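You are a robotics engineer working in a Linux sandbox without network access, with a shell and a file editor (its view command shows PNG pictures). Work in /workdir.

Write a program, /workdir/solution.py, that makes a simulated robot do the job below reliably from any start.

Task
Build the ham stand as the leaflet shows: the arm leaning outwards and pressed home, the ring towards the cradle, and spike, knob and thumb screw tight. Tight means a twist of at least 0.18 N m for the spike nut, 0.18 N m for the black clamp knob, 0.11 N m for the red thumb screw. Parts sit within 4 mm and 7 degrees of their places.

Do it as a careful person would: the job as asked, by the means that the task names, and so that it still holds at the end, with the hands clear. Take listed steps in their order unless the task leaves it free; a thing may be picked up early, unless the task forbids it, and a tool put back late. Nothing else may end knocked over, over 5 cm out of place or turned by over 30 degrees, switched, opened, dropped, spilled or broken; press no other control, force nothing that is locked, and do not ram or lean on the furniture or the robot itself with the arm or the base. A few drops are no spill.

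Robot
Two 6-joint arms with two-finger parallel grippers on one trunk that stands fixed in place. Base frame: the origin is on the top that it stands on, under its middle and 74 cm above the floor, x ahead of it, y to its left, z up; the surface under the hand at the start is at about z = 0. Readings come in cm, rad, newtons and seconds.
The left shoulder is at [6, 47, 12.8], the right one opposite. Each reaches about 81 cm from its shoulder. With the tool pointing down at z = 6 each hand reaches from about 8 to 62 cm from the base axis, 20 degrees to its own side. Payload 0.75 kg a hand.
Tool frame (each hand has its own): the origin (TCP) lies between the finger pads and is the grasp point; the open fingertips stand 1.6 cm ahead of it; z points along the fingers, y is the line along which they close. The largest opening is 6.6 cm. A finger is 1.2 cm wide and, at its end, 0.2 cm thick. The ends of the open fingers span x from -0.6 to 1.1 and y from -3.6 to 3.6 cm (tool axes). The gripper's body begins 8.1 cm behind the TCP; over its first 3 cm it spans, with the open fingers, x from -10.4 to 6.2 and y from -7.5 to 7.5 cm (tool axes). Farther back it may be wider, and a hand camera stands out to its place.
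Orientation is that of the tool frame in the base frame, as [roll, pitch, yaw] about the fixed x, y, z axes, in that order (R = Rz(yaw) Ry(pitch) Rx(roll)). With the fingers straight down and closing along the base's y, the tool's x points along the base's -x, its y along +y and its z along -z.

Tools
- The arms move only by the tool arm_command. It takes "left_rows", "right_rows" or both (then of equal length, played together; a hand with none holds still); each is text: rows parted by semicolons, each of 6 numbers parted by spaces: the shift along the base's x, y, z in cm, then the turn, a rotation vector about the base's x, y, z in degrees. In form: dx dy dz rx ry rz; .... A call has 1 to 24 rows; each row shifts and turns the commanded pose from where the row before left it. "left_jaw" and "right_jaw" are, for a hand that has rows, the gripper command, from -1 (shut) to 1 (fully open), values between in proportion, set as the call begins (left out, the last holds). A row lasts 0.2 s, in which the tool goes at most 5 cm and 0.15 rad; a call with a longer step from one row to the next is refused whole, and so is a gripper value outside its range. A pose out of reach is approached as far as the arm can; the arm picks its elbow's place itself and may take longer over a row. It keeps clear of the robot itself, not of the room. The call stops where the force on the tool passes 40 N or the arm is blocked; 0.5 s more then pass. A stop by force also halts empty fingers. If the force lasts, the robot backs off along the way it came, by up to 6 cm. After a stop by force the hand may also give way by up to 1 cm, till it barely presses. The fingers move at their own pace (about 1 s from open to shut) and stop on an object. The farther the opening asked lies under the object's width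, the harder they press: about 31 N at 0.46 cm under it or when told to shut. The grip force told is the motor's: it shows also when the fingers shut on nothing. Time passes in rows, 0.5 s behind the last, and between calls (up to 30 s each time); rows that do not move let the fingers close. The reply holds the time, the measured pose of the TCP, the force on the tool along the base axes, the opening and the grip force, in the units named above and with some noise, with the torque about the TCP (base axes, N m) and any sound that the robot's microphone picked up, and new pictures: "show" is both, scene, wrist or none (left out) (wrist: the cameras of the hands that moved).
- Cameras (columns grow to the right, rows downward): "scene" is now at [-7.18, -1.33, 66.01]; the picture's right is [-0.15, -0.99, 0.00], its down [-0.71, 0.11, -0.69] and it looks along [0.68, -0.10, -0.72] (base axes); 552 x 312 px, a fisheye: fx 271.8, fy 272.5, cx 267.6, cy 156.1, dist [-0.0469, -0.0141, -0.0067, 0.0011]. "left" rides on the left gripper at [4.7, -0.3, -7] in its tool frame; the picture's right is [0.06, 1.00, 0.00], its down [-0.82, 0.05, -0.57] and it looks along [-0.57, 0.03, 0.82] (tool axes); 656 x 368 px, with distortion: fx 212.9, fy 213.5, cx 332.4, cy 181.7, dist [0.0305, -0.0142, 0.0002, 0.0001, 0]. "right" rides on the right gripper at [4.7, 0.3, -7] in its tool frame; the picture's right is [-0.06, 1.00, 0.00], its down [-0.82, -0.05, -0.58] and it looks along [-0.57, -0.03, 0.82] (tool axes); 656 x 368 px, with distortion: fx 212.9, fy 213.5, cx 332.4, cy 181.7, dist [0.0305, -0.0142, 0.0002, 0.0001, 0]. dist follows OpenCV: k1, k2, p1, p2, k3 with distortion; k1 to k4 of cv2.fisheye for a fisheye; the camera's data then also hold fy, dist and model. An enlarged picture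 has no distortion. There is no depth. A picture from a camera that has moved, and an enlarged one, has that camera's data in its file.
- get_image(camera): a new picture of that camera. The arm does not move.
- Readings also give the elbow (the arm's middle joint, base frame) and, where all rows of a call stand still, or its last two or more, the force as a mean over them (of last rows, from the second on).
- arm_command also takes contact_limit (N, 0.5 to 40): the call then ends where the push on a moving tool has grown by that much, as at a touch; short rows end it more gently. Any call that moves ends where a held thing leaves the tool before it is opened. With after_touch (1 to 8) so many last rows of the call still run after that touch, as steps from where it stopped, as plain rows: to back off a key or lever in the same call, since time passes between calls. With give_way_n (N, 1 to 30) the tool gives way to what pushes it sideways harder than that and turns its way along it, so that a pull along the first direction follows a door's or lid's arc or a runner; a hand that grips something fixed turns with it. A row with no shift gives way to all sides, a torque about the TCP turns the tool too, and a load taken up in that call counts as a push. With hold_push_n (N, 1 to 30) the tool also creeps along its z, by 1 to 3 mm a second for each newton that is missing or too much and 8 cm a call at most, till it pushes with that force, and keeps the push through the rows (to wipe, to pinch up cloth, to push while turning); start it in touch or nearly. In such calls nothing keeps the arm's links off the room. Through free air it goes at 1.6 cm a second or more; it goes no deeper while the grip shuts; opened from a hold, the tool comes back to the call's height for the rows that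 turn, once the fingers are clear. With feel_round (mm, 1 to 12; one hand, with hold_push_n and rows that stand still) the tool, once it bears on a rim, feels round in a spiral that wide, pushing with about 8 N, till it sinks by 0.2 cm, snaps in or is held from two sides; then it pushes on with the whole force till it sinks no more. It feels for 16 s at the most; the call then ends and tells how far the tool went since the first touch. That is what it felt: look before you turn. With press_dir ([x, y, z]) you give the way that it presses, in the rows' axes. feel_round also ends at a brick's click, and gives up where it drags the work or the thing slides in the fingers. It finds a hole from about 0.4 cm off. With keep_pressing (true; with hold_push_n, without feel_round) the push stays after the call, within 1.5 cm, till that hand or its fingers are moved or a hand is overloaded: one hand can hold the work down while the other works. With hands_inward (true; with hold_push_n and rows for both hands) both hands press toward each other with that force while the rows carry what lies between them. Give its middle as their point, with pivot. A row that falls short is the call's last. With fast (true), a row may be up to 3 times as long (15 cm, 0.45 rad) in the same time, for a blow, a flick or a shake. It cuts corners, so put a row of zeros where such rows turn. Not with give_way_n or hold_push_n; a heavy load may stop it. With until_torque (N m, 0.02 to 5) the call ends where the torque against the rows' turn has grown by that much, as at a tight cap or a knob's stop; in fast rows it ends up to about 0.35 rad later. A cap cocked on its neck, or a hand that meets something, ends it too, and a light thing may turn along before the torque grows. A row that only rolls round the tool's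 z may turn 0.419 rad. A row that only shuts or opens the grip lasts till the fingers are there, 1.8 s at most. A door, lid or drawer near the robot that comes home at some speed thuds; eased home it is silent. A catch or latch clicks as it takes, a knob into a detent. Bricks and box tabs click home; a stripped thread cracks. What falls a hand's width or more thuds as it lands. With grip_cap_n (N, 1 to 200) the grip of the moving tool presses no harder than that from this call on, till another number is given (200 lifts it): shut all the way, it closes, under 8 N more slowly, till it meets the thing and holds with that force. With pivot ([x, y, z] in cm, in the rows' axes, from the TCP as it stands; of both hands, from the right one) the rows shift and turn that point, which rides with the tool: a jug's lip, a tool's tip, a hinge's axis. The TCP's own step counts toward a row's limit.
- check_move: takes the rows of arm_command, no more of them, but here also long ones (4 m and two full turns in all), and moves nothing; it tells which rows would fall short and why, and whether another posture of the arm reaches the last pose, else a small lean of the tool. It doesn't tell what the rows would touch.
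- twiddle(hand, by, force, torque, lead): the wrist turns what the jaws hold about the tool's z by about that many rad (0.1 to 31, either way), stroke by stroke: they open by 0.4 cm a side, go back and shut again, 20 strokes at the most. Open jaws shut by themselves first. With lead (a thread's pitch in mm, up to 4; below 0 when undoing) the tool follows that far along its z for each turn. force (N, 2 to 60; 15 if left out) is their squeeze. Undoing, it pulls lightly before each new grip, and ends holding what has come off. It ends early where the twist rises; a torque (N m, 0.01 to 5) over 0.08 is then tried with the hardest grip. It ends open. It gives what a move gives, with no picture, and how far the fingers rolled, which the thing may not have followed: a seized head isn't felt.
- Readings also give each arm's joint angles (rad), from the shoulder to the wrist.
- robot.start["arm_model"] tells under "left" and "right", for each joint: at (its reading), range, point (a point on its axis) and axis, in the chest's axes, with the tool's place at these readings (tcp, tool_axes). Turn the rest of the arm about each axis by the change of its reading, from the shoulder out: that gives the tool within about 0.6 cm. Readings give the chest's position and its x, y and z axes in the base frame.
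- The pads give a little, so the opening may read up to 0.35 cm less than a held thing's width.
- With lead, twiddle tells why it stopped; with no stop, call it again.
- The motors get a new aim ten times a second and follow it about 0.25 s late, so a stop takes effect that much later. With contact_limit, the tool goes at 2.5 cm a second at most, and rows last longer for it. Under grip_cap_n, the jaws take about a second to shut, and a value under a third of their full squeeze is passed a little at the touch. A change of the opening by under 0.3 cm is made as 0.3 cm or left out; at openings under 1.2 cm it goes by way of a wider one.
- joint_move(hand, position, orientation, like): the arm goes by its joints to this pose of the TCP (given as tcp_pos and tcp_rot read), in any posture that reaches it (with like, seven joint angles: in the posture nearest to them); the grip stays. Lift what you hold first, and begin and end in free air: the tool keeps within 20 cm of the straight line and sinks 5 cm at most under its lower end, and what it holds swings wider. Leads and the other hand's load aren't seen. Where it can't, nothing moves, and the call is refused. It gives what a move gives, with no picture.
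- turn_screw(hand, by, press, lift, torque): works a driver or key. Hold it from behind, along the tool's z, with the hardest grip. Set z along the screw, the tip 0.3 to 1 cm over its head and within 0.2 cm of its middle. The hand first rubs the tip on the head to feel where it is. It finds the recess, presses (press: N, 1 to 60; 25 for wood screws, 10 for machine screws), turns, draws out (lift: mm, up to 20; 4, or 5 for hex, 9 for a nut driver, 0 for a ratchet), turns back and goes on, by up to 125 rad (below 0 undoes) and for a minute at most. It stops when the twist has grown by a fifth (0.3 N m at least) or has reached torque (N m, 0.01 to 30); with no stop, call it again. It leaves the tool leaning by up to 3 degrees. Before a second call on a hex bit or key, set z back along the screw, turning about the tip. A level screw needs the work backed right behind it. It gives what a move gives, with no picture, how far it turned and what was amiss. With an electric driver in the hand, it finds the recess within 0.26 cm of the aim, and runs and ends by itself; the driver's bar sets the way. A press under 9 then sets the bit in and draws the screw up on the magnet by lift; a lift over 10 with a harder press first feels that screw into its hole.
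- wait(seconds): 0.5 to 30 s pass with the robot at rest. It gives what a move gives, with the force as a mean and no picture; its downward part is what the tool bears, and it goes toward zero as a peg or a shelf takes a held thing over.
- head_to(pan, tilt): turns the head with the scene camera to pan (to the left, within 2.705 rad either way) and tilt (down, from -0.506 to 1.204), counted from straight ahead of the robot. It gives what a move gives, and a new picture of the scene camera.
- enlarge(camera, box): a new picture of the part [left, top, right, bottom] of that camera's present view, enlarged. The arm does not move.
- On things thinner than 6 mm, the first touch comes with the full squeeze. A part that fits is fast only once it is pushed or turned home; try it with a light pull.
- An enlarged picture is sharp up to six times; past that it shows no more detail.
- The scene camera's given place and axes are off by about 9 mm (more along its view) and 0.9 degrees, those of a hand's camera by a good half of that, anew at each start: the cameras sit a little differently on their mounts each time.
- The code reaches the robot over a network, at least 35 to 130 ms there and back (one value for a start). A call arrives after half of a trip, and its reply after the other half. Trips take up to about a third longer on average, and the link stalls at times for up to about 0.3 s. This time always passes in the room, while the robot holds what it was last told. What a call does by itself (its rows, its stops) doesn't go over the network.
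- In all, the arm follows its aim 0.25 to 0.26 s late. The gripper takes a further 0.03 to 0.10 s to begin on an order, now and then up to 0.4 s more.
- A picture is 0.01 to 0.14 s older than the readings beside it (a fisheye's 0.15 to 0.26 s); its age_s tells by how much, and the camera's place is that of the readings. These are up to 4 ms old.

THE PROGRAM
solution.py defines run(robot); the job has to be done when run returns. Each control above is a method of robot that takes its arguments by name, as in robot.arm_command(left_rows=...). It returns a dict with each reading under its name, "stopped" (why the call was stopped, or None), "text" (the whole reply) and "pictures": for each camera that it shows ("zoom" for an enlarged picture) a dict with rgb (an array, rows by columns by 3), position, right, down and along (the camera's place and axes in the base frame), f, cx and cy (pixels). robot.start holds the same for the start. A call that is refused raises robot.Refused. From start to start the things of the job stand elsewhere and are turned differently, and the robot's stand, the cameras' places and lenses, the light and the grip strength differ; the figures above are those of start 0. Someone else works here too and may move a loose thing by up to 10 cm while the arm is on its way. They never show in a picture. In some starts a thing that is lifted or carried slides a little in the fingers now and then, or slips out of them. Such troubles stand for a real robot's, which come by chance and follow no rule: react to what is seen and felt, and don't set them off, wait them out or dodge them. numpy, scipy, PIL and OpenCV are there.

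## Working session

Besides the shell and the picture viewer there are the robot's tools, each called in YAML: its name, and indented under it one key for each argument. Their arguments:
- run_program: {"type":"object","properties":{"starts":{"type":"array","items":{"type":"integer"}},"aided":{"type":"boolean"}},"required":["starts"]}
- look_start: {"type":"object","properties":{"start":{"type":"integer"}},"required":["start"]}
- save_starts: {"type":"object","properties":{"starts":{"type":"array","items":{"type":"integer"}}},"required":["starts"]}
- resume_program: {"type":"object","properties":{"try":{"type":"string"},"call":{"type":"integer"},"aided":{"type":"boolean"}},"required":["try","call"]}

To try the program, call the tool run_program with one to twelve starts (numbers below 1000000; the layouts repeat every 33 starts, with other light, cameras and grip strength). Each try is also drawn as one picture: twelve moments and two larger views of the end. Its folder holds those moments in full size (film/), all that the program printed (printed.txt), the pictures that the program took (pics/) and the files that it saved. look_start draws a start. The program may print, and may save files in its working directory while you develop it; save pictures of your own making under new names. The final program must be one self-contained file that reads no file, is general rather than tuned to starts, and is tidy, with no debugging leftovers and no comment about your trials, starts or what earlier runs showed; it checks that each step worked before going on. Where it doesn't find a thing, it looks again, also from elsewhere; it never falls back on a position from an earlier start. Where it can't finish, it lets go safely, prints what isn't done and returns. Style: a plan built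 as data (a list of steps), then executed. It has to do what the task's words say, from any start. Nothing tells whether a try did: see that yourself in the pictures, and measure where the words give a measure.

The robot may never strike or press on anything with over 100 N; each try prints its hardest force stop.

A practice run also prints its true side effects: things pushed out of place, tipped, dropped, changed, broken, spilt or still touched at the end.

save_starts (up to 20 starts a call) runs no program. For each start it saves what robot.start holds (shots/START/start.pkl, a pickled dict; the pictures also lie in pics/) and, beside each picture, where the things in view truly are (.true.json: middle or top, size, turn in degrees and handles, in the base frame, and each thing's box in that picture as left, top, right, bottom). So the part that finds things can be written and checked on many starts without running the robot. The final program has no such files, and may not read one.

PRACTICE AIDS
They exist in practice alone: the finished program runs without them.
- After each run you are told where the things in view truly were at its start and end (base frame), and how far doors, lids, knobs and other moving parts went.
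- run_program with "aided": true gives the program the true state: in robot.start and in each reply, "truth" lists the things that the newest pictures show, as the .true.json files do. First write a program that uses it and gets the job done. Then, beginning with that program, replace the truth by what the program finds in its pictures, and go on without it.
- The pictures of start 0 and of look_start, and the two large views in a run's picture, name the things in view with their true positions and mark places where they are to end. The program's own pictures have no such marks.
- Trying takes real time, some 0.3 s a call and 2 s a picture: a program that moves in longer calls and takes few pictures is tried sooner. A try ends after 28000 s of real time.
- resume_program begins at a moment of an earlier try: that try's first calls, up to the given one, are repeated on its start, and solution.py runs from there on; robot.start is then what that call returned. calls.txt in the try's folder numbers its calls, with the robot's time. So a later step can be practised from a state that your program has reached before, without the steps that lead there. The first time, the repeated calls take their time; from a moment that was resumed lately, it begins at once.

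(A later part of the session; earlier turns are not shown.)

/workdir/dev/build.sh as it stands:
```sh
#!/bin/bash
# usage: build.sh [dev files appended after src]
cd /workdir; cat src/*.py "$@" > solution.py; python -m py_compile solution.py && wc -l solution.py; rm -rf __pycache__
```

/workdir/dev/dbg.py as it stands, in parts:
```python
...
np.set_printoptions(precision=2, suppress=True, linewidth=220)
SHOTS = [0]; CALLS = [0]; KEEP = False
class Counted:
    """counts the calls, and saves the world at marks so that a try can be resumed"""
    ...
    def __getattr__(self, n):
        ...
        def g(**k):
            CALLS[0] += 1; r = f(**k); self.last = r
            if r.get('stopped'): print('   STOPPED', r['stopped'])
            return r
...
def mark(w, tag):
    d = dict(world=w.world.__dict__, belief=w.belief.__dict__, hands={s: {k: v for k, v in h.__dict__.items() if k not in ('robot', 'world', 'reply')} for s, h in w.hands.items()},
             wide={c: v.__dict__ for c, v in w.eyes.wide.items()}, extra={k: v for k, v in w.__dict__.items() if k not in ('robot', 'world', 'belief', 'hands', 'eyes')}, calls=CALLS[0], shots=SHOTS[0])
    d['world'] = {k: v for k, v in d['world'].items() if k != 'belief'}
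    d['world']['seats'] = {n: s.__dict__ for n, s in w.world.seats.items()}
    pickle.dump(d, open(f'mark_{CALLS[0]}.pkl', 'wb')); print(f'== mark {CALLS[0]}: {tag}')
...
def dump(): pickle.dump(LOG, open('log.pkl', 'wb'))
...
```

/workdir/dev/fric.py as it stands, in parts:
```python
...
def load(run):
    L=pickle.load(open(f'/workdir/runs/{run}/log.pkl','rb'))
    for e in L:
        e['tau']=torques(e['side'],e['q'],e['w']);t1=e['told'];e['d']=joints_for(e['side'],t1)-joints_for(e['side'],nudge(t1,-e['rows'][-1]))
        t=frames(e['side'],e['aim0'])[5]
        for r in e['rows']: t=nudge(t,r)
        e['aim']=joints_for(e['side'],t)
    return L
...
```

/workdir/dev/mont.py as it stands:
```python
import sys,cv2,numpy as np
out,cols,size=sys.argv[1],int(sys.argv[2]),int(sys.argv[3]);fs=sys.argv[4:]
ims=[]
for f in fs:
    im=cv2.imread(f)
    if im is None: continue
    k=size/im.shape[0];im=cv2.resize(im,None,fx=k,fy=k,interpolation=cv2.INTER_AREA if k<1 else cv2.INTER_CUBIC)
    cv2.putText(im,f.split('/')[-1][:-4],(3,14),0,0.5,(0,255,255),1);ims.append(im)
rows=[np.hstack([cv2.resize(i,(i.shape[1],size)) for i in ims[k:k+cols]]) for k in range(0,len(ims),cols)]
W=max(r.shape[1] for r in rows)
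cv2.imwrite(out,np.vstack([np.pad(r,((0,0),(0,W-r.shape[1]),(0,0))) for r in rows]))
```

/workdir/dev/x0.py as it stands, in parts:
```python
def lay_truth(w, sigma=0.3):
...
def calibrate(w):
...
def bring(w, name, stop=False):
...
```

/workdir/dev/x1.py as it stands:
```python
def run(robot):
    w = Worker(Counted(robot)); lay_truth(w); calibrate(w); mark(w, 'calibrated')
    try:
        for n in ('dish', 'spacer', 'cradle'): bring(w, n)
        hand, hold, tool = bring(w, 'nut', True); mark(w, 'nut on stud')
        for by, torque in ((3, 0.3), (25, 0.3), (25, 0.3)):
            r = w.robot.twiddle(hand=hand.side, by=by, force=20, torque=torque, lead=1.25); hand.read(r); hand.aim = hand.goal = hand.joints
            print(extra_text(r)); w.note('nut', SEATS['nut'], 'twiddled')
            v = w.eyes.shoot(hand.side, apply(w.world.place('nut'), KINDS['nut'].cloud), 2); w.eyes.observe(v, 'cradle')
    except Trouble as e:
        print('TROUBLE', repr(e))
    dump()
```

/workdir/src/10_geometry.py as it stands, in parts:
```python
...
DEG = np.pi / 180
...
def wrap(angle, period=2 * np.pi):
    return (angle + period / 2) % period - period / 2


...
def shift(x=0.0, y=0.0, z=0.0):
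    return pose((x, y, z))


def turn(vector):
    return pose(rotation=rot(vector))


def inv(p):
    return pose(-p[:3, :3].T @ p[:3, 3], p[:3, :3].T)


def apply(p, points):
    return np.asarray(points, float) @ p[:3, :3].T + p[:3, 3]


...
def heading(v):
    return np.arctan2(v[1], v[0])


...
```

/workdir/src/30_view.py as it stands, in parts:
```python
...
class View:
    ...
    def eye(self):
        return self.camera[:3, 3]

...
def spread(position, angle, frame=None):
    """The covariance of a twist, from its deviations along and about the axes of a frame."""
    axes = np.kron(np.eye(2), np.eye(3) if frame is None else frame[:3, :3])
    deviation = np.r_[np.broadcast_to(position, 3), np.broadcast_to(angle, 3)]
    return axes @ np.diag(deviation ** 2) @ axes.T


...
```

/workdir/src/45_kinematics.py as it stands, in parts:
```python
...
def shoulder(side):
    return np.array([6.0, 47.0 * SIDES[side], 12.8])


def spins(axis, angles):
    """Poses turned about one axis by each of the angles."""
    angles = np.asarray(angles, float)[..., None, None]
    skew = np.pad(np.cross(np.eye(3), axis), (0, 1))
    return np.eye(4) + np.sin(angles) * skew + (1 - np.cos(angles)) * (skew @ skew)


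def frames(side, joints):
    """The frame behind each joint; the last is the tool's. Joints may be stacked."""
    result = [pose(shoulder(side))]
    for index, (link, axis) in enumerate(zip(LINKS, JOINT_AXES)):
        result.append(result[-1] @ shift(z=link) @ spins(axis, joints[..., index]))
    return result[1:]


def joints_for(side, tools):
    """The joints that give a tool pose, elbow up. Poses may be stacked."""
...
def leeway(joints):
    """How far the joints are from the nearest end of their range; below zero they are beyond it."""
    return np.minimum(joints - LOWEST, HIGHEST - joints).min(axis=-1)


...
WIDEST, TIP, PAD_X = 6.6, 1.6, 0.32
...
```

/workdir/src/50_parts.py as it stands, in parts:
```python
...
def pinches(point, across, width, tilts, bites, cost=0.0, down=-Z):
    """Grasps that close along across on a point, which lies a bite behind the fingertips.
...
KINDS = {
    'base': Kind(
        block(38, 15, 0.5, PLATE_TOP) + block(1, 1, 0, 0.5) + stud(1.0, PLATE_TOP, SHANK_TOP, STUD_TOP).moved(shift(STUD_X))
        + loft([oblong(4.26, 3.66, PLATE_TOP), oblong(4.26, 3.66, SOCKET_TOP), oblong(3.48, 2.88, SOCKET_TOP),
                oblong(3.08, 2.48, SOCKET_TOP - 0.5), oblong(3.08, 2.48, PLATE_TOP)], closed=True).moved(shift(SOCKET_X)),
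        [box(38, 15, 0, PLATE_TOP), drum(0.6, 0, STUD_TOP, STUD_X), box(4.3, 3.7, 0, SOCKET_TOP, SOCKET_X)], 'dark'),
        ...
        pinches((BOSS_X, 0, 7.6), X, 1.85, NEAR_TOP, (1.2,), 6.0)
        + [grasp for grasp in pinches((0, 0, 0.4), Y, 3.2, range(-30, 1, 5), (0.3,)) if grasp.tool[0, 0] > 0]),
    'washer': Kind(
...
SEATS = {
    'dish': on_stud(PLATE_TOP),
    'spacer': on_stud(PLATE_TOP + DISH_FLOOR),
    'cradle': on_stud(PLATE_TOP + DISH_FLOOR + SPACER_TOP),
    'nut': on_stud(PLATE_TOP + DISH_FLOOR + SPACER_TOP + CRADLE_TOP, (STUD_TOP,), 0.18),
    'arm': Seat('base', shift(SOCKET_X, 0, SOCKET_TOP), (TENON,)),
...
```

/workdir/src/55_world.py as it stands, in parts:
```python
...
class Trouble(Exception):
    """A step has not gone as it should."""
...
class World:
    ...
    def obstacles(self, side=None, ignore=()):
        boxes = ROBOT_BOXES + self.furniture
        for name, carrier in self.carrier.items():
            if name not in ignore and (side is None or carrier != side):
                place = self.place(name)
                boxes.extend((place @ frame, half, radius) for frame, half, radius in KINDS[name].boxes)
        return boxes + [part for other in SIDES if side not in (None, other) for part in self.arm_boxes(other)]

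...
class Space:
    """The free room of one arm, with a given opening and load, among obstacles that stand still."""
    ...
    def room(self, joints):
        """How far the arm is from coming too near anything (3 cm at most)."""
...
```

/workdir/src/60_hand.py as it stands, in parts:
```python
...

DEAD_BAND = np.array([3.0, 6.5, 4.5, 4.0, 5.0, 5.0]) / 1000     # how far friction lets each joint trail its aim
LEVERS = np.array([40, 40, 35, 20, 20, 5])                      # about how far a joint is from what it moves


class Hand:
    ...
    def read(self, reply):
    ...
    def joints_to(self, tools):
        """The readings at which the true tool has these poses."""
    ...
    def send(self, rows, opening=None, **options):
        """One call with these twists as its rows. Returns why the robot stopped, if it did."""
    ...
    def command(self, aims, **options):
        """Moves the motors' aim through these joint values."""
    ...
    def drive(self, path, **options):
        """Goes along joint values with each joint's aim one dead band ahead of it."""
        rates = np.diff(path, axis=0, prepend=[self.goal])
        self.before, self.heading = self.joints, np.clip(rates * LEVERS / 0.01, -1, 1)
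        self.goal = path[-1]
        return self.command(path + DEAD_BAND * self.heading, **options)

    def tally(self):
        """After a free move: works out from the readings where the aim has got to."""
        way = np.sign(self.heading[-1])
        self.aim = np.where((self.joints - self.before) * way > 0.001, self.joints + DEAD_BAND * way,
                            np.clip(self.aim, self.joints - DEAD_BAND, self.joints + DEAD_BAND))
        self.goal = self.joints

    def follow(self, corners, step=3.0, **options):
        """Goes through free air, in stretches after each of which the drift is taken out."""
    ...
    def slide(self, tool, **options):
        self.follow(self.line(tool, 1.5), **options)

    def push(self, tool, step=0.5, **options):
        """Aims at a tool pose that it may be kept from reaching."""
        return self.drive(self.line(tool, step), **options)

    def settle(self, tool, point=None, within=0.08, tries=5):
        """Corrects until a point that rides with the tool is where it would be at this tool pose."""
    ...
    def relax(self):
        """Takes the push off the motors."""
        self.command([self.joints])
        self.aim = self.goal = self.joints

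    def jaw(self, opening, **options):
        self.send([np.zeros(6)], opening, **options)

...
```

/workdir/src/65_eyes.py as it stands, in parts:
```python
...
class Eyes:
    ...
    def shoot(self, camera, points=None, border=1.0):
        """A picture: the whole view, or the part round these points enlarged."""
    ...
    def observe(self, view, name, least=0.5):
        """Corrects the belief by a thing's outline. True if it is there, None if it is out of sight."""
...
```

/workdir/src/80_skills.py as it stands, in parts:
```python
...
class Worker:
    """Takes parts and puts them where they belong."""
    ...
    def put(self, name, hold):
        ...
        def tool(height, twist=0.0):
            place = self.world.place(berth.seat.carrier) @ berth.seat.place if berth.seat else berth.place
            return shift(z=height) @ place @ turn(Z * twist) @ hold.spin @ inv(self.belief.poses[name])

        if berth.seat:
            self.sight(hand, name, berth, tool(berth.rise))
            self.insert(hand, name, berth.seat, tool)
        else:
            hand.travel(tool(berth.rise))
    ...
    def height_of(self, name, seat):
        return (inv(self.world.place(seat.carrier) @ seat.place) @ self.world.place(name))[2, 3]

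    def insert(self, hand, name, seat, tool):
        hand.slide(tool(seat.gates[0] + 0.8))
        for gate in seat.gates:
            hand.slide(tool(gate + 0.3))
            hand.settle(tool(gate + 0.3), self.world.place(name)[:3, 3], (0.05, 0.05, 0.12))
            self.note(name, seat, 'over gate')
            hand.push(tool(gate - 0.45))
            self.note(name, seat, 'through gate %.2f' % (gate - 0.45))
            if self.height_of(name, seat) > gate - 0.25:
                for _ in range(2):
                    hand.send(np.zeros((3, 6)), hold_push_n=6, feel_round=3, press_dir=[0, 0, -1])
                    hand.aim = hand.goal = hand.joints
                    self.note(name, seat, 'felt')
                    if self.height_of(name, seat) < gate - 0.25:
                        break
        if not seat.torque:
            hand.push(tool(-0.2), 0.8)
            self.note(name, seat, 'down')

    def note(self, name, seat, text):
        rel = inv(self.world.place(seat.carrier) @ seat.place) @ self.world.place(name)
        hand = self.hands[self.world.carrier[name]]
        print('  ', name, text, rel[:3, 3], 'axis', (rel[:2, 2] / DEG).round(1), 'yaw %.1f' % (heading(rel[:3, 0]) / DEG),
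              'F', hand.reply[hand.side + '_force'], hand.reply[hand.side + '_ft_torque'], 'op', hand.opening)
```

```bash
cd /workdir && python - <<'E'
import re
p='src/60_hand.py';s=open(p).read()
s=s.replace('''DEAD_BAND = np.array([3.0, 6.5, 4.5, 4.0, 5.0, 5.0]) / 1000     # how far friction lets each joint trail its aim
LEVERS = np.array([40, 40, 35, 20, 20, 5])                      # about how far a joint is from what it moves
''','''LEVERS = np.array([40, 40, 35, 20, 20, 5])      # about how far each joint is from what it moves


def dead_band(side, joints):
    """How far friction lets each joint trail its aim. At the shoulder that grows with the reach."""
    reach = np.linalg.norm((frames(side, joints)[5] @ [0, 0, -12, 1])[..., :2] - shoulder(side)[:2], axis=-1)
    return ([1.7, 0, 8.3, 4.0, 4.0, 2.0] + np.multiply.outer(0.285 * reach, np.eye(6)[1])) / 1000
''')
s=s.replace("return self.command(path + DEAD_BAND * self.heading, **options)","return self.command(path + dead_band(self.side, path) * self.heading, **options)")
s=s.replace('''        way = np.sign(self.heading[-1])
        self.aim = np.where((self.joints - self.before) * way > 0.001, self.joints + DEAD_BAND * way,
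                            np.clip(self.aim, self.joints - DEAD_BAND, self.joints + DEAD_BAND))
''','''        way, band = np.sign(self.heading[-1]), dead_band(self.side, self.joints)
        self.aim = np.where((self.joints - self.before) * way > 0.001, self.joints + band * way,
                            np.clip(self.aim, self.joints - band, self.joints + band))
''')
open(p,'w').write(s)
p='src/50_parts.py';s=open(p).read()
s=s.replace("pinches((0, 0, 0.4), Y, 3.2, range(-30, 1, 5), (0.3,))","pinches((-1.7, 0, 0.4), Y, 3.2, range(-30, 1, 5), (0.3,))")
open(p,'w').write(s)
E
tail -5 runs/017_start8/calls.txt; grep -il "sound" runs/*/calls.txt runs/*/printed.txt; python - <<'E'
import pickle
d=pickle.load(open('/workdir/shots/0/start.pkl','rb'));print(d.keys());print(d['text'])
E
```

```text
105 100.3 s arm_command
106 101.1 s arm_command
107 102.0 s arm_command
108 102.7 s arm_command
109 103.6 s arm_command
dict_keys(['stopped', 'text', 'clock', 'left_tcp_pos', 'left_tcp_rot', 'left_force', 'left_ft_torque', 'left_opening', 'left_gripper_force', 'left_joint angles', 'left_elbow', 'right_tcp_pos', 'right_tcp_rot', 'right_force', 'right_ft_torque', 'right_opening', 'right_gripper_force', 'right_joint angles', 'right_elbow', 'chest position', 'chest axes', 'head pan, tilt', 'pictures', 'arm_model'])
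clock: 0.0
left_tcp_pos: [31.43, 16.13, 25.7]
left_tcp_rot: [3.129, -0.009, 3.136]
left_force: [-1.0, 0.7, 0.9]
left_ft_torque: [0.01, 0.01, -0.02]
left_opening: 6.6
left_gripper_force: 0.0
left_joint angles: [0.881, 0.157, 0.0, 1.274, 0.0, 1.726, 0.876]
left_elbow: [12.72, 38.81, 41.48]
right_tcp_pos: [37.27, -18.61, 21.71]
right_tcp_rot: [-3.131, -0.012, -3.138]
right_force: [-0.6, 0.3, 0.3]
right_ft_torque: [-0.03, -0.01, -0.04]
right_opening: 6.6
right_gripper_force: 0.0
right_joint angles: [0.738, 0.227, 0.0, 1.309, 0.0, 1.62, 0.733]
right_elbow: [15.29, -38.6, 40.7]
chest position: [0.01, 0.01, 12.81]
chest axes: [[1.0, -0.0004, 0.0], [0.0004, 1.0, 0.0], [0.0, 0.0, 1.0]]
head pan, tilt: [-0.148, 0.806]
```

```bash
cd /workdir && python - <<'E'
p='src/80_skills.py';s=open(p).read()
s=s.replace('''        for gate in seat.gates:
            hand.slide(tool(gate + 0.3))
            hand.settle(tool(gate + 0.3), self.world.place(name)[:3, 3], (0.05, 0.05, 0.12))
            self.note(name, seat, 'over gate')
            hand.push(tool(gate - 0.45))
            self.note(name, seat, 'through gate %.2f' % (gate - 0.45))
            if self.height_of(name, seat) > gate - 0.25:
''','''        for gate in seat.gates:
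            if self.height_of(name, seat) < gate - 0.3:
                continue
            hand.slide(tool(gate + 0.35))
            hand.settle(tool(gate + 0.35), self.world.place(name)[:3, 3], (0.06, 0.06, 0.15))
            self.note(name, seat, 'over gate')
            hand.push(tool(gate - 0.6), 0.3)
            self.note(name, seat, 'through gate %.2f' % (gate - 0.6))
            if not seat.torque and self.height_of(name, seat) > gate - 0.3:
''')
s=s.replace('''            return shift(z=height) @ place @ turn(Z * twist) @ hold.spin @ inv(self.belief.poses[name])

        if berth.seat:
''','''            return shift(z=height) @ place @ turn(Z * twist) @ hold.spin @ inv(self.belief.poses[name])

        if berth.seat and berth.seat.torque:
            hold.spin = turn(Z * self.stroke(hand, name, berth.seat, hold.grasp)[0])
        if berth.seat:
''')
s=s.replace('''    def note(self''','''    def stroke(self, hand, name, seat, grasp):
        """From where to where the hand can turn a part clockwise on its seat."""
        twists = np.arange(-36, 36) * 5 * DEG
        place = self.world.place(seat.carrier) @ seat.place
        joints = joints_for(hand.side, place @ spins(Z, twists) @ grasp.tool)
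        order = np.argsort(joints[:, 5])
        space = Space(hand.side, self.world.obstacles(hand.side, [name]), grasp.width + 0.9)
        free = [leeway(q) > 0.03 and space.room(q) > 0.1 for q in joints[order]]
        edges = np.flatnonzero(np.diff(np.r_[0, free, 0])).reshape(-1, 2)
        if not len(edges):
            raise Trouble(f'there is no room to turn the {name}')
        first, last = max(edges, key=lambda edge: edge[1] - edge[0])
        return twists[order[first]], twists[order[first]] - (last - first - 1) * 5 * DEG

    def note(self''')
open(p,'w').write(s)
p='dev/dbg.py';s=open(p).read()
s=s.replace("if r.get('stopped'): print('   STOPPED', r['stopped'])","if r.get('stopped'): print('   STOPPED', r['stopped'][:110])\n            for l in r.get('text', '').split('\\n'):\n                if 'sound' in l or 'heard' in l: print('   SOUND', CALLS[0], l)")
open(p,'w').write(s)
E
cat > dev/x3.py <<'E'
def screw_test(w, name, hand, hold, strokes=14, cap=12, limit=0.15):
    seat, world = SEATS[name], w.world; s = hand.side
    first, last = w.stroke(hand, name, seat, hold.grasp); print('stroke', first, last)
    if name == 'screw': last = first - np.pi
    height = w.height_of(name, seat); grasp = inv(w.belief.poses[name]); push = 0.4
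    def tool(h, twist): return world.place(seat.carrier) @ seat.place @ shift(z=h) @ turn(Z * twist) @ grasp
    def arc(h0, h1, a, b, step=0.14):
        n = int(abs(a - b) / step) + 1
        return hand.joints_to(np.array([tool(h0 + (h1 - h0) * k / n, a + (b - a) * k / n) for k in range(1, n + 1)]))
    def twist(): return first + wrap(heading((inv(world.place(seat.carrier) @ seat.place) @ hand.tool @ inv(grasp))[:3, 0]) - (first + last) / 2) + (last - first) / 2
    def tell(t):
        rel = inv(world.place(seat.carrier) @ seat.place) @ hand.tool @ inv(grasp); r = hand.reply
        print('  ', t, rel[:3, 3], 'tw %.2f' % twist(), 'F', r[s + '_force'], 'T', r[s + '_ft_torque'], 'op', hand.opening, r[s + '_gripper_force'])
    for k in range(strokes):
        drop = 0.125 * (first - last) / 2 / np.pi
        stopped = hand.drive(arc(height - push, height - push - drop, first, last), until_torque=limit); tell(f'turned {k}')
        height -= 0.125 * (first - twist()) / 2 / np.pi; push = 0.0
        if stopped:
            mark(w, 'stopped'); hand.jaw(0, grip_cap_n=200); tell('gripped')
            for j in range(25):
                t = twist(); hand.command([hand.aim + 0.015 * np.eye(6)[5]]); hand.send(np.zeros((3, 6))); tell('tighten')
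                if abs(hand.reply[s + '_ft_torque'][2]) > 2.2 * seat.torque + .03: break
            hand.relax()
        at = twist(); hand.jaw(hold.grasp.width + 0.9)
        world.seat(name, seat, shift(z=height) @ turn(Z * at), spread((.03, .03, .15), (.01, .01, .1))); grasp = hold.grasp.tool
        hand.goal = hand.joints
        if k < 2 or k % 4 == 0 or stopped:
            v = w.eyes.shoot(s, apply(world.place(name), KINDS[name].cloud), 1.5); w.eyes.observe(v, seat.carrier if name != 'nut' else 'cradle'); w.eyes.observe(v, name)
            print('   height', height, '->', w.height_of(name, seat)); height = w.height_of(name, seat)
        if stopped: break
        hand.follow(arc(height, height, at, first)); hand.settle(tool(height, first)); tell('back')
        hand.jaw(0, grip_cap_n=cap); tell('shut')
    hand.slide(hand.tool @ shift(z=-5)); hand.jaw(WIDEST, grip_cap_n=200)
def run(robot):
    w = Worker(Counted(robot)); lay_truth(w); calibrate(w); mark(w, 'calibrated')
    try:
        for n in ('dish', 'spacer', 'cradle'): bring(w, n)
        hand, hold, tool = bring(w, 'nut', True); mark(w, 'nut on stud')
        screw_test(w, 'nut', hand, hold); mark(w, 'nut done')
        for n in ('arm', 'ring'): bring(w, n)
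    except Trouble as e:
        print('TROUBLE', repr(e))
    dump()
E
sed -i 's/KEEP = False/KEEP = True/' dev/dbg.py; dev/build.sh dev/dbg.py dev/x0.py dev/x3.py
```

```text
1570 solution.py
```

run_program:
  starts: [8]

```text
start 8: the program ran to its end; ended at 576 s after 362 calls; force stops 0; side effects: none; picture: runs/018_start8/film.png
truly, at the start (base frame, cm): slate stand base middle [26.0, 0.0, 3.3], turned -90.0 degrees; steel drip dish middle [32.9, 30.2, 1.0], turned -88.0 degrees; black spacer middle [31.7, 44.1, 1.0], turned 86.0 degrees; steel ham cradle middle [0.5, 19.5, 2.1], turned 37.0 degrees; hoof ring middle [22.2, -48.4, 4.3], turned -127.0 degrees; thick brass washer middle [12.1, -24.3, 0.5], turned 120.0 degrees; spike nut middle [46.6, 27.5, 1.3], turned -82.0 degrees; wooden stand arm middle [39.1, -10.6, 1.7], turned 164.0 degrees; black clamp knob middle [47.1, -32.0, 1.4], turned -60.0 degrees; red thumb screw middle [44.8, -23.8, 0.9], turned -158.0 degrees; leaflet middle [56.1, 2.2, 13.3], turned -90.0 degrees; small parts holder middle [34.5, -30.0, 1.2], turned 180.0 degrees
truly, at the end (base frame, cm): slate stand base middle [26.0, 0.0, 3.3], turned -90.0 degrees; steel drip dish middle [26.0, 10.9, 3.3], turned -125.0 degrees; black spacer middle [26.0, 11.0, 3.7], turned 64.0 degrees; steel ham cradle middle [26.0, 11.0, 6.8], turned 85.0 degrees; hoof ring middle [26.1, -11.8, 20.5], turned -90.0 degrees; thick brass washer middle [12.1, -24.3, 0.5], turned 120.0 degrees; spike nut middle [26.0, 11.0, 7.5], turned 77.0 degrees; wooden stand arm middle [26.0, -14.6, 11.0], turned -90.0 degrees; black clamp knob middle [47.1, -32.0, 1.4], turned -60.0 degrees; red thumb screw middle [44.8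, -23.8, 0.9], turned -158.0 degrees; small parts holder middle [34.5, -30.0, 1.2], turned 180.0 degrees; leaflet middle [56.1, 2.2, 13.3], turned -90.0 degrees
 tighten [-0.13 -0.04  0.26] tw -1.64 F [-1.9, 3.1, 0.8] T [-0.2, -0.44, 0.38] op 2.46 28.9
   tighten [-0.15 -0.04  0.26] tw -1.66 F [-2.5, 2.5, 1.8] T [-0.13, -0.29, 0.39] op 2.46 29.4
   tighten [-0.16 -0.04  0.26] tw -1.67 F [-2.5, 3.3, 1.0] T [-0.2, -0.43, 0.36] op 2.46 29.3
   tighten [-0.18 -0.03  0.26] tw -1.69 F [-3.1, 6.8, 0.2] T [-0.24, -0.41, 0.37] op 2.46 30.0
   #43 left cradle sup 0.25 surp 1.5 d [ 0.12  0.08 -0.  ] [ 0.1 -0.2 -0.2]
   #43 left nut sup 0.77 surp 1.0 d [0.03 0.03 0.06] [-0.6 -0.1  2.9]
   height 0.19553885563961176 -> 0.24318993906565467
== mark 306: nut done
arm plan r(40,-10 t20) r(b 26,-14 t71)
   #44 right arm sup 0.84 surp 2.2 d [0.35 0.03 0.32] [-1.2  1.1  0.4]
   #45 right arm sup 0.82 surp 1.1 d [-0.01 -0.01  0.05] [-0.  -0.2  0.2]
   #46 right arm sup 0.82 surp 1.1 d [ 0.11 -0.1  -0.05] [0.4 0.1 0.3]
== mark 323: picked arm
arm plan r(b 26,-15 t70)
   #47 right arm sup 0.80 surp 1.6 d [-0.32 -0.03  0.01] [-0.2  1.3  0.2]
   arm over gate [ 0.   -0.03  2.62] axis [-0.1  0.1] yaw -0.0 F [1.9, 2.3, 3.4] [0.0, 0.29, 0.12] op 3.0
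   arm through gate 1.65 [-0.06 -0.12  1.63] axis [-0.2  0.2] yaw 0.1 F [1.8, 1.6, 3.0] [-0.01, 0.31, 0.15] op 3.0
   arm down [-0.01 -0.13  0.4 ] axis [0.5 0.2] yaw 0.0 F [3.2, 2.2, 9.1] [-0.07, 0.14, 0.21] op 3.0
   #48 right arm sup 0.83 surp 3.4 d [-0.28  0.15  0.52] [ 0.5  1.  -0.4]
== mark 334: put arm
ring plan r(24,-46 t 5) r(a 26,-11 t 5)
   #49 right ring sup 0.71 surp 1.2 d [ 0.26 -0.22  0.18] [-0.4 -0.1  0.4]
   #50 right ring sup 0.71 surp 1.0 d [0.01 0.03 0.05] [ 0.  -0.   0.1]
   #51 right ring sup 0.71 surp 0.3 d [-0.05 -0.01  0.06] [-0.2  0.2 -0.3]
== mark 348: picked ring
ring plan r(a 26,-11 t 5)
   #52 right ring sup 0.75 surp 3.3 d [-0.08  0.08 -0.39] [ 0.6 -0.4 -0.7]
   #52 right arm sup 0.69 surp 1.9 d [0.31 0.1  0.07] [ 0.3 -0.3  0.7]
   ring over gate [ 0.04 -0.03  3.02] axis [0.1 0.1] yaw -0.2 F [10.4, 17.7, 7.4] [-0.27, 0.06, -0.06] op 1.83
   ring through gate 2.08 [0.06 0.17 2.05] axis [ 0.  -0.5] yaw -0.0 F [10.8, 16.8, 6.0] [-0.19, 0.2, 0.03] op 1.83
   ring over gate [-0.05 -0.05  0.95] axis [0. 0.] yaw -0.0 F [-1.2, 0.3, 0.7] [-0.24, 0.02, 0.0] op 1.83
   ring through gate 0.02 [0.02 0.11 0.25] axis [-0.1 -0.2] yaw -0.2 F [8.5, 14.3, 9.1] [-0.29, 0.29, -0.02] op 1.83
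   ring down [0.   0.13 0.22] axis [ 0.1 -0.4] yaw -0.2 F [8.3, 13.4, 10.7] [-0.31, 0.25, 0.03] op 1.83
   #53 right ring sup 0.27 surp 2.8 d [ 0.21 -0.17  0.02] [ 0.  -2.2  0.5]
TROUBLE Lost('ring')
```

```bash
cd /workdir && grep -v "^   #" runs/018_start8/printed.txt | cut -c1-150 | awk 'NR<=120' | head -130
```

```text
== mark 35: calibrated
dish plan l(30, 26 t 0) l(b 21,  9 t 0)
== mark 45: picked dish
dish plan l(b 21,  9 t 0)
   dish over gate [-0.02 -0.03  4.46] axis [0.1 0. ] yaw -30.0 F [5.1, -15.1, -1.7] [0.17, 0.15, 0.02] op 0.27
   dish through gate 3.65 [-0.06 -0.03  3.76] axis [-0.2 -0.2] yaw -29.9 F [0.2, -2.0, 3.8] [0.2, 0.22, 0.02] op 0.27
   dish over gate [-0.03 -0.01  3.54] axis [-0.2 -0.2] yaw -29.9 F [0.7, -1.6, 4.8] [0.19, 0.17, 0.01] op 0.27
   dish through gate 2.56 [0.01 0.01 2.64] axis [0.2 0.1] yaw -30.0 F [0.4, -2.1, 3.1] [0.23, 0.08, -0.01] op 0.27
   dish down [0.   0.02 0.22] axis [0.1 0. ] yaw -30.0 F [1.3, -2.1, 13.2] [0.38, 0.21, 0.07] op 0.27
== mark 61: put dish
spacer plan l(32, 44 t 0) l(b 26, 11 t 0)
== mark 74: picked spacer
spacer plan l(b 26, 11 t 1)
   spacer over gate [-0.04 -0.14  4.26] axis [0.1 0.2] yaw 150.2 F [-5.4, 8.9, -2.5] [-0.2, -0.06, 0.04] op 4.06
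   spacer through gate 3.25 [0.   0.05 3.27] axis [-0.1  0. ] yaw 150.1 F [-0.8, -0.9, 5.2] [0.03, 0.16, 0.04] op 4.06
   spacer over gate [-0.02  0.01  3.12] axis [0.  0.1] yaw 149.9 F [-0.5, 2.0, 0.7] [-0.15, -0.17, -0.07] op 4.06
   spacer through gate 2.16 [ 0.   -0.05  2.34] axis [ 0.1 -0.2] yaw 150.0 F [2.1, -3.2, 3.8] [0.14, 0.18, 0.02] op 4.06
   spacer down [0.02 0.03 0.1 ] axis [-0.2 -0.3] yaw 150.0 F [1.5, -3.1, 9.2] [0.31, 0.13, -0.03] op 4.06
== mark 94: put spacer
cradle plan l( 1, 19 t10) l(b 26, 11 t10)
== mark 106: picked cradle
cradle plan l(b 26, 11 t 9)
   cradle over gate [ 0.06 -0.06  2.14] axis [-0.3  0.2] yaw 179.9 F [0.0, 0.0, 1.2] [-0.28, 0.05, -0.02] op 4.95
   cradle through gate 1.25 [ 0.   -0.02  1.34] axis [-0.1  0.2] yaw 179.7 F [0.5, -1.2, 2.9] [0.16, 0.2, 0.07] op 4.95
   cradle over gate [ 0.   -0.03  1.16] axis [-0.1  0.2] yaw 179.7 F [0.2, -0.8, 2.9] [0.19, 0.2, 0.07] op 4.95
   cradle through gate 0.16 [-0.01  0.04  0.18] axis [ 0.1 -0.4] yaw -179.8 F [1.2, -2.8, 3.3] [0.16, 0.2, 0.05] op 4.95
   cradle down [0.02 0.08 0.07] axis [ 0.1 -0.4] yaw -179.8 F [0.3, -1.4, 8.7] [0.28, 0.4, 0.11] op 4.95
== mark 121: put cradle
nut plan l(46, 29 t10) l(47, 57 t10) l(48, 57 t45) l(37, 56 t45) l(36, 56 t 0) l(b 26, 11 t 0)
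== mark 132: picked nut
nut plan l(47, 57 t10) l(48, 57 t45) l(23, 32 t45) l(22, 32 t 0) l(b 26, 11 t 0)
== mark 141: put nut
nut plan l(48, 57 t45) l(23, 32 t45) l(22, 32 t 0) l(b 26, 11 t 0)
== mark 153: picked nut
nut plan l(37, 56 t45) l(36, 56 t 0) l(b 26, 11 t 0)
== mark 162: put nut
nut plan l(36, 56 t 0) l(b 26, 11 t 0)
== mark 172: picked nut
nut plan l(b 26, 11 t 1)
   nut over gate [0.04 0.   1.38] axis [0.3 0.3] yaw 105.0 F [0.3, -0.5, 3.1] [0.21, 0.01, -0.02] op 2.42
   nut through gate 0.45 [0.07 0.04 1.01] axis [-0.3 -0.2] yaw 104.8 F [1.2, -0.7, 16.4] [0.24, 0.29, 0.02] op 2.42
== mark 178: nut on stud
stroke 1.8325957145940461 -3.926990816987241
   turned 0 [0.06 0.04 0.85] tw -3.92 F [6.8, -12.6, 1.5] T [0.29, 0.03, 0.03] op 2.42 30.0
   height 0.8995173652986521 -> 0.8658972001973337
   back [ 0.05 -0.05  0.84] tw 1.83 F [4.1, -6.4, -2.8] T [-0.1, 0.01, 0.02] op 3.31 0.1
   shut [-0.11  0.01  0.84] tw 1.83 F [4.1, -7.3, 0.5] T [0.02, -0.08, 0.04] op 2.5 10.0
   turned 1 [-0.08 -0.04  0.81] tw -3.92 F [7.1, -12.5, 0.1] T [0.29, -0.06, -0.02] op 2.5 9.9
   height 0.7515054380530272 -> 0.7354134600918929
   back [-0.09  0.08  0.75] tw 1.83 F [-5.0, 10.2, -1.5] T [-0.2, 0.0, 0.02] op 3.28 0.1
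   shut [-0.13  0.01  0.73] tw 1.83 F [-5.3, 8.6, 0.7] T [-0.13, -0.18, -0.03] op 2.5 11.1
   turned 2 [-0.08 -0.03  0.68] tw -3.92 F [5.9, -10.1, -0.1] T [0.31, -0.06, 0.0] op 2.5 10.9
   back [-0.05 -0.05  0.65] tw 1.83 F [6.5, -12.5, -1.8] T [-0.12, -0.16, -0.04] op 3.28 0.0
   shut [-0.17 -0.05  0.64] tw 1.84 F [5.2, -8.7, 0.0] T [-0.22, 0.0, -0.01] op 2.5 10.9
   turned 3 [-0.1  -0.07  0.56] tw -3.92 F [5.2, -10.0, -0.3] T [0.35, -0.02, 0.0] op 2.5 11.1
   back [ 0.06 -0.04  0.51] tw 1.83 F [6.5, -12.6, -1.6] T [0.23, 0.04, -0.01] op 3.28 0.1
   shut [-0.02  0.01  0.52] tw 1.84 F [6.5, -12.1, 0.0] T [0.17, -0.03, -0.07] op 2.46 11.5
   turned 4 [-0.03  0.03  0.46] tw -3.93 F [6.5, -14.9, 0.3] T [0.35, -0.06, 0.01] op 2.46 11.5
   height 0.3917894782446529 -> 0.37386325799158726
   back [0.06 0.02 0.36] tw 1.84 F [7.0, -12.9, -0.9] T [0.2, 0.1, 0.01] op 3.28 0.0
   shut [-0.03  0.06  0.41] tw 1.84 F [3.6, -6.2, -0.1] T [-0.09, -0.32, -0.03] op 2.46 11.1
   turned 5 [-0.04  0.05  0.36] tw -3.92 F [7.5, -13.7, -0.2] T [0.31, 0.01, -0.01] op 2.5 10.6
   back [ 0.06 -0.02  0.24] tw 1.83 F [6.2, -12.2, -3.6] T [-0.15, -0.21, -0.08] op 3.28 0.0
   shut [-0.07  0.02  0.25] tw 1.83 F [7.1, -13.4, 0.1] T [0.26, 0.1, 0.03] op 2.5 11.4
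   STOPPED stopped in row 24 (left hand): the torque grew by the amount asked; the commanded pose is now the measured one
   turned 6 [-0.03 -0.04  0.26] tw -1.37 F [-0.8, 0.6, 0.5] T [0.11, -0.13, -0.16] op 2.5 11.3
== mark 250: stopped
   gripped [-0.03 -0.03  0.26] tw -1.37 F [-1.3, 3.6, -0.4] T [0.07, -0.15, -0.16] op 2.46 28.5
   tighten [-0.03 -0.03  0.26] tw -1.37 F [1.0, 0.0, -0.5] T [0.2, -0.15, -0.08] op 2.46 28.5
   tighten [-0.03 -0.03  0.26] tw -1.37 F [0.4, -0.7, 0.3] T [0.19, -0.13, 0.03] op 2.42 28.5
   tighten [-0.03 -0.03  0.26] tw -1.38 F [0.0, -1.7, 0.0] T [0.12, -0.26, 0.14] op 2.42 28.3
   tighten [-0.03 -0.03  0.26] tw -1.39 F [0.2, -1.4, 0.1] T [0.16, -0.25, 0.19] op 2.46 28.9
   tighten [-0.03 -0.03  0.26] tw -1.41 F [-2.2, 2.6, 0.0] T [-0.05, -0.3, 0.17] op 2.46 28.2
   tighten [-0.03 -0.03  0.26] tw -1.42 F [-2.5, 3.4, 0.6] T [-0.05, -0.32, 0.19] op 2.46 28.7
   tighten [-0.03 -0.03  0.25] tw -1.43 F [-1.4, 3.3, -0.6] T [-0.05, -0.29, 0.21] op 2.46 28.6
   tighten [-0.03 -0.03  0.25] tw -1.45 F [-2.6, 2.7, 0.0] T [0.0, -0.22, 0.25] op 2.46 29.0
   tighten [-0.03 -0.03  0.25] tw -1.46 F [-1.9, 2.7, -1.1] T [0.11, -0.16, 0.24] op 2.46 28.7
   tighten [-0.03 -0.03  0.25] tw -1.47 F [-1.8, 3.6, 0.3] T [-0.1, -0.31, 0.24] op 2.46 28.3
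   tighten [-0.03 -0.03  0.25] tw -1.48 F [-2.4, 2.6, 0.8] T [-0.05, -0.3, 0.23] op 2.46 28.9
   tighten [-0.03 -0.03  0.25] tw -1.50 F [-2.6, 2.0, -0.3] T [-0.16, -0.39, 0.32] op 2.46 28.2
   tighten [-0.03 -0.04  0.25] tw -1.51 F [0.0, -1.7, 0.0] T [0.01, -0.38, 0.29] op 2.46 28.6
   tighten [-0.04 -0.04  0.25] tw -1.53 F [-2.5, 1.6, 0.0] T [-0.14, -0.35, 0.34] op 2.46 29.2
   tighten [-0.04 -0.04  0.25] tw -1.54 F [-2.3, 3.6, -0.2] T [-0.12, -0.42, 0.3] op 2.46 29.0
   tighten [-0.05 -0.04  0.26] tw -1.55 F [-2.9, 3.4, -0.1] T [-0.15, -0.36, 0.34] op 2.46 29.3
   tighten [-0.06 -0.04  0.26] tw -1.57 F [-1.8, 2.4, 2.3] T [-0.06, -0.23, 0.35] op 2.46 28.9
   tighten [-0.06 -0.04  0.26] tw -1.58 F [-1.9, 3.1, 1.7] T [-0.16, -0.45, 0.39] op 2.46 28.8
   tighten [-0.07 -0.04  0.26] tw -1.60 F [-1.4, 2.0, 0.7] T [-0.15, -0.38, 0.39] op 2.46 29.2
   tighten [-0.08 -0.04  0.26] tw -1.61 F [-1.9, 2.3, 0.8] T [-0.14, -0.35, 0.4] op 2.46 29.3
   tighten [-0.09 -0.05  0.26] tw -1.62 F [-1.3, 1.9, 2.1] T [-0.1, -0.46, 0.31] op 2.46 30.0
   tighten [-0.13 -0.04  0.26] tw -1.64 F [-1.9, 3.1, 0.8] T [-0.2, -0.44, 0.38] op 2.46 28.9
   tighten [-0.15 -0.04  0.26] tw -1.66 F [-2.5, 2.5, 1.8] T [-0.13, -0.29, 0.39] op 2.46 29.4
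   tighten [-0.16 -0.04  0.26] tw -1.67 F [-2.5, 3.3, 1.0] T [-0.2, -0.43, 0.36] op 2.46 29.3
   tighten [-0.18 -0.03  0.26] tw -1.69 F [-3.1, 6.8, 0.2] T [-0.24, -0.41, 0.37] op 2.46 30.0
   height 0.19553885563961176 -> 0.24318993906565467
== mark 306: nut done
arm plan r(40,-10 t20) r(b 26,-14 t71)
== mark 323: picked arm
arm plan r(b 26,-15 t70)
   arm over gate [ 0.   -0.03  2.62] axis [-0.1  0.1] yaw -0.0 F [1.9, 2.3, 3.4] [0.0, 0.29, 0.12] op 3.0
   arm through gate 1.65 [-0.06 -0.12  1.63] axis [-0.2  0.2] yaw 0.1 F [1.8, 1.6, 3.0] [-0.01, 0.31, 0.15] op 3.0
   arm down [-0.01 -0.13  0.4 ] axis [0.5 0.2] yaw 0.0 F [3.2, 2.2, 9.1] [-0.07, 0.14, 0.21] op 3.0
== mark 334: put arm
ring plan r(24,-46 t 5) r(a 26,-11 t 5)
== mark 348: picked ring
ring plan r(a 26,-11 t 5)
   ring over gate [ 0.04 -0.03  3.02] axis [0.1 0.1] yaw -0.2 F [10.4, 17.7, 7.4] [-0.27, 0.06, -0.06] op 1.83
   ring through gate 2.08 [0.06 0.17 2.05] axis [ 0.  -0.5] yaw -0.0 F [10.8, 16.8, 6.0] [-0.19, 0.2, 0.03] op 1.83
   ring over gate [-0.05 -0.05  0.95] axis [0. 0.] yaw -0.0 F [-1.2, 0.3, 0.7] [-0.24, 0.02, 0.0] op 1.83
   ring through gate 0.02 [0.02 0.11 0.25] axis [-0.1 -0.2] yaw -0.2 F [8.5, 14.3, 9.1] [-0.29, 0.29, -0.02] op 1.83
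   ring down [0.   0.13 0.22] axis [ 0.1 -0.4] yaw -0.2 F [8.3, 13.4, 10.7] [-0.31, 0.25, 0.03] op 1.83
TROUBLE Lost('ring')
```

```bash
cd /workdir && python dev/mont.py tmp/a.png 3 300 runs/018_start8/v0{43,47,48,51,52,53}.jpg
```

```text
(no output)
```

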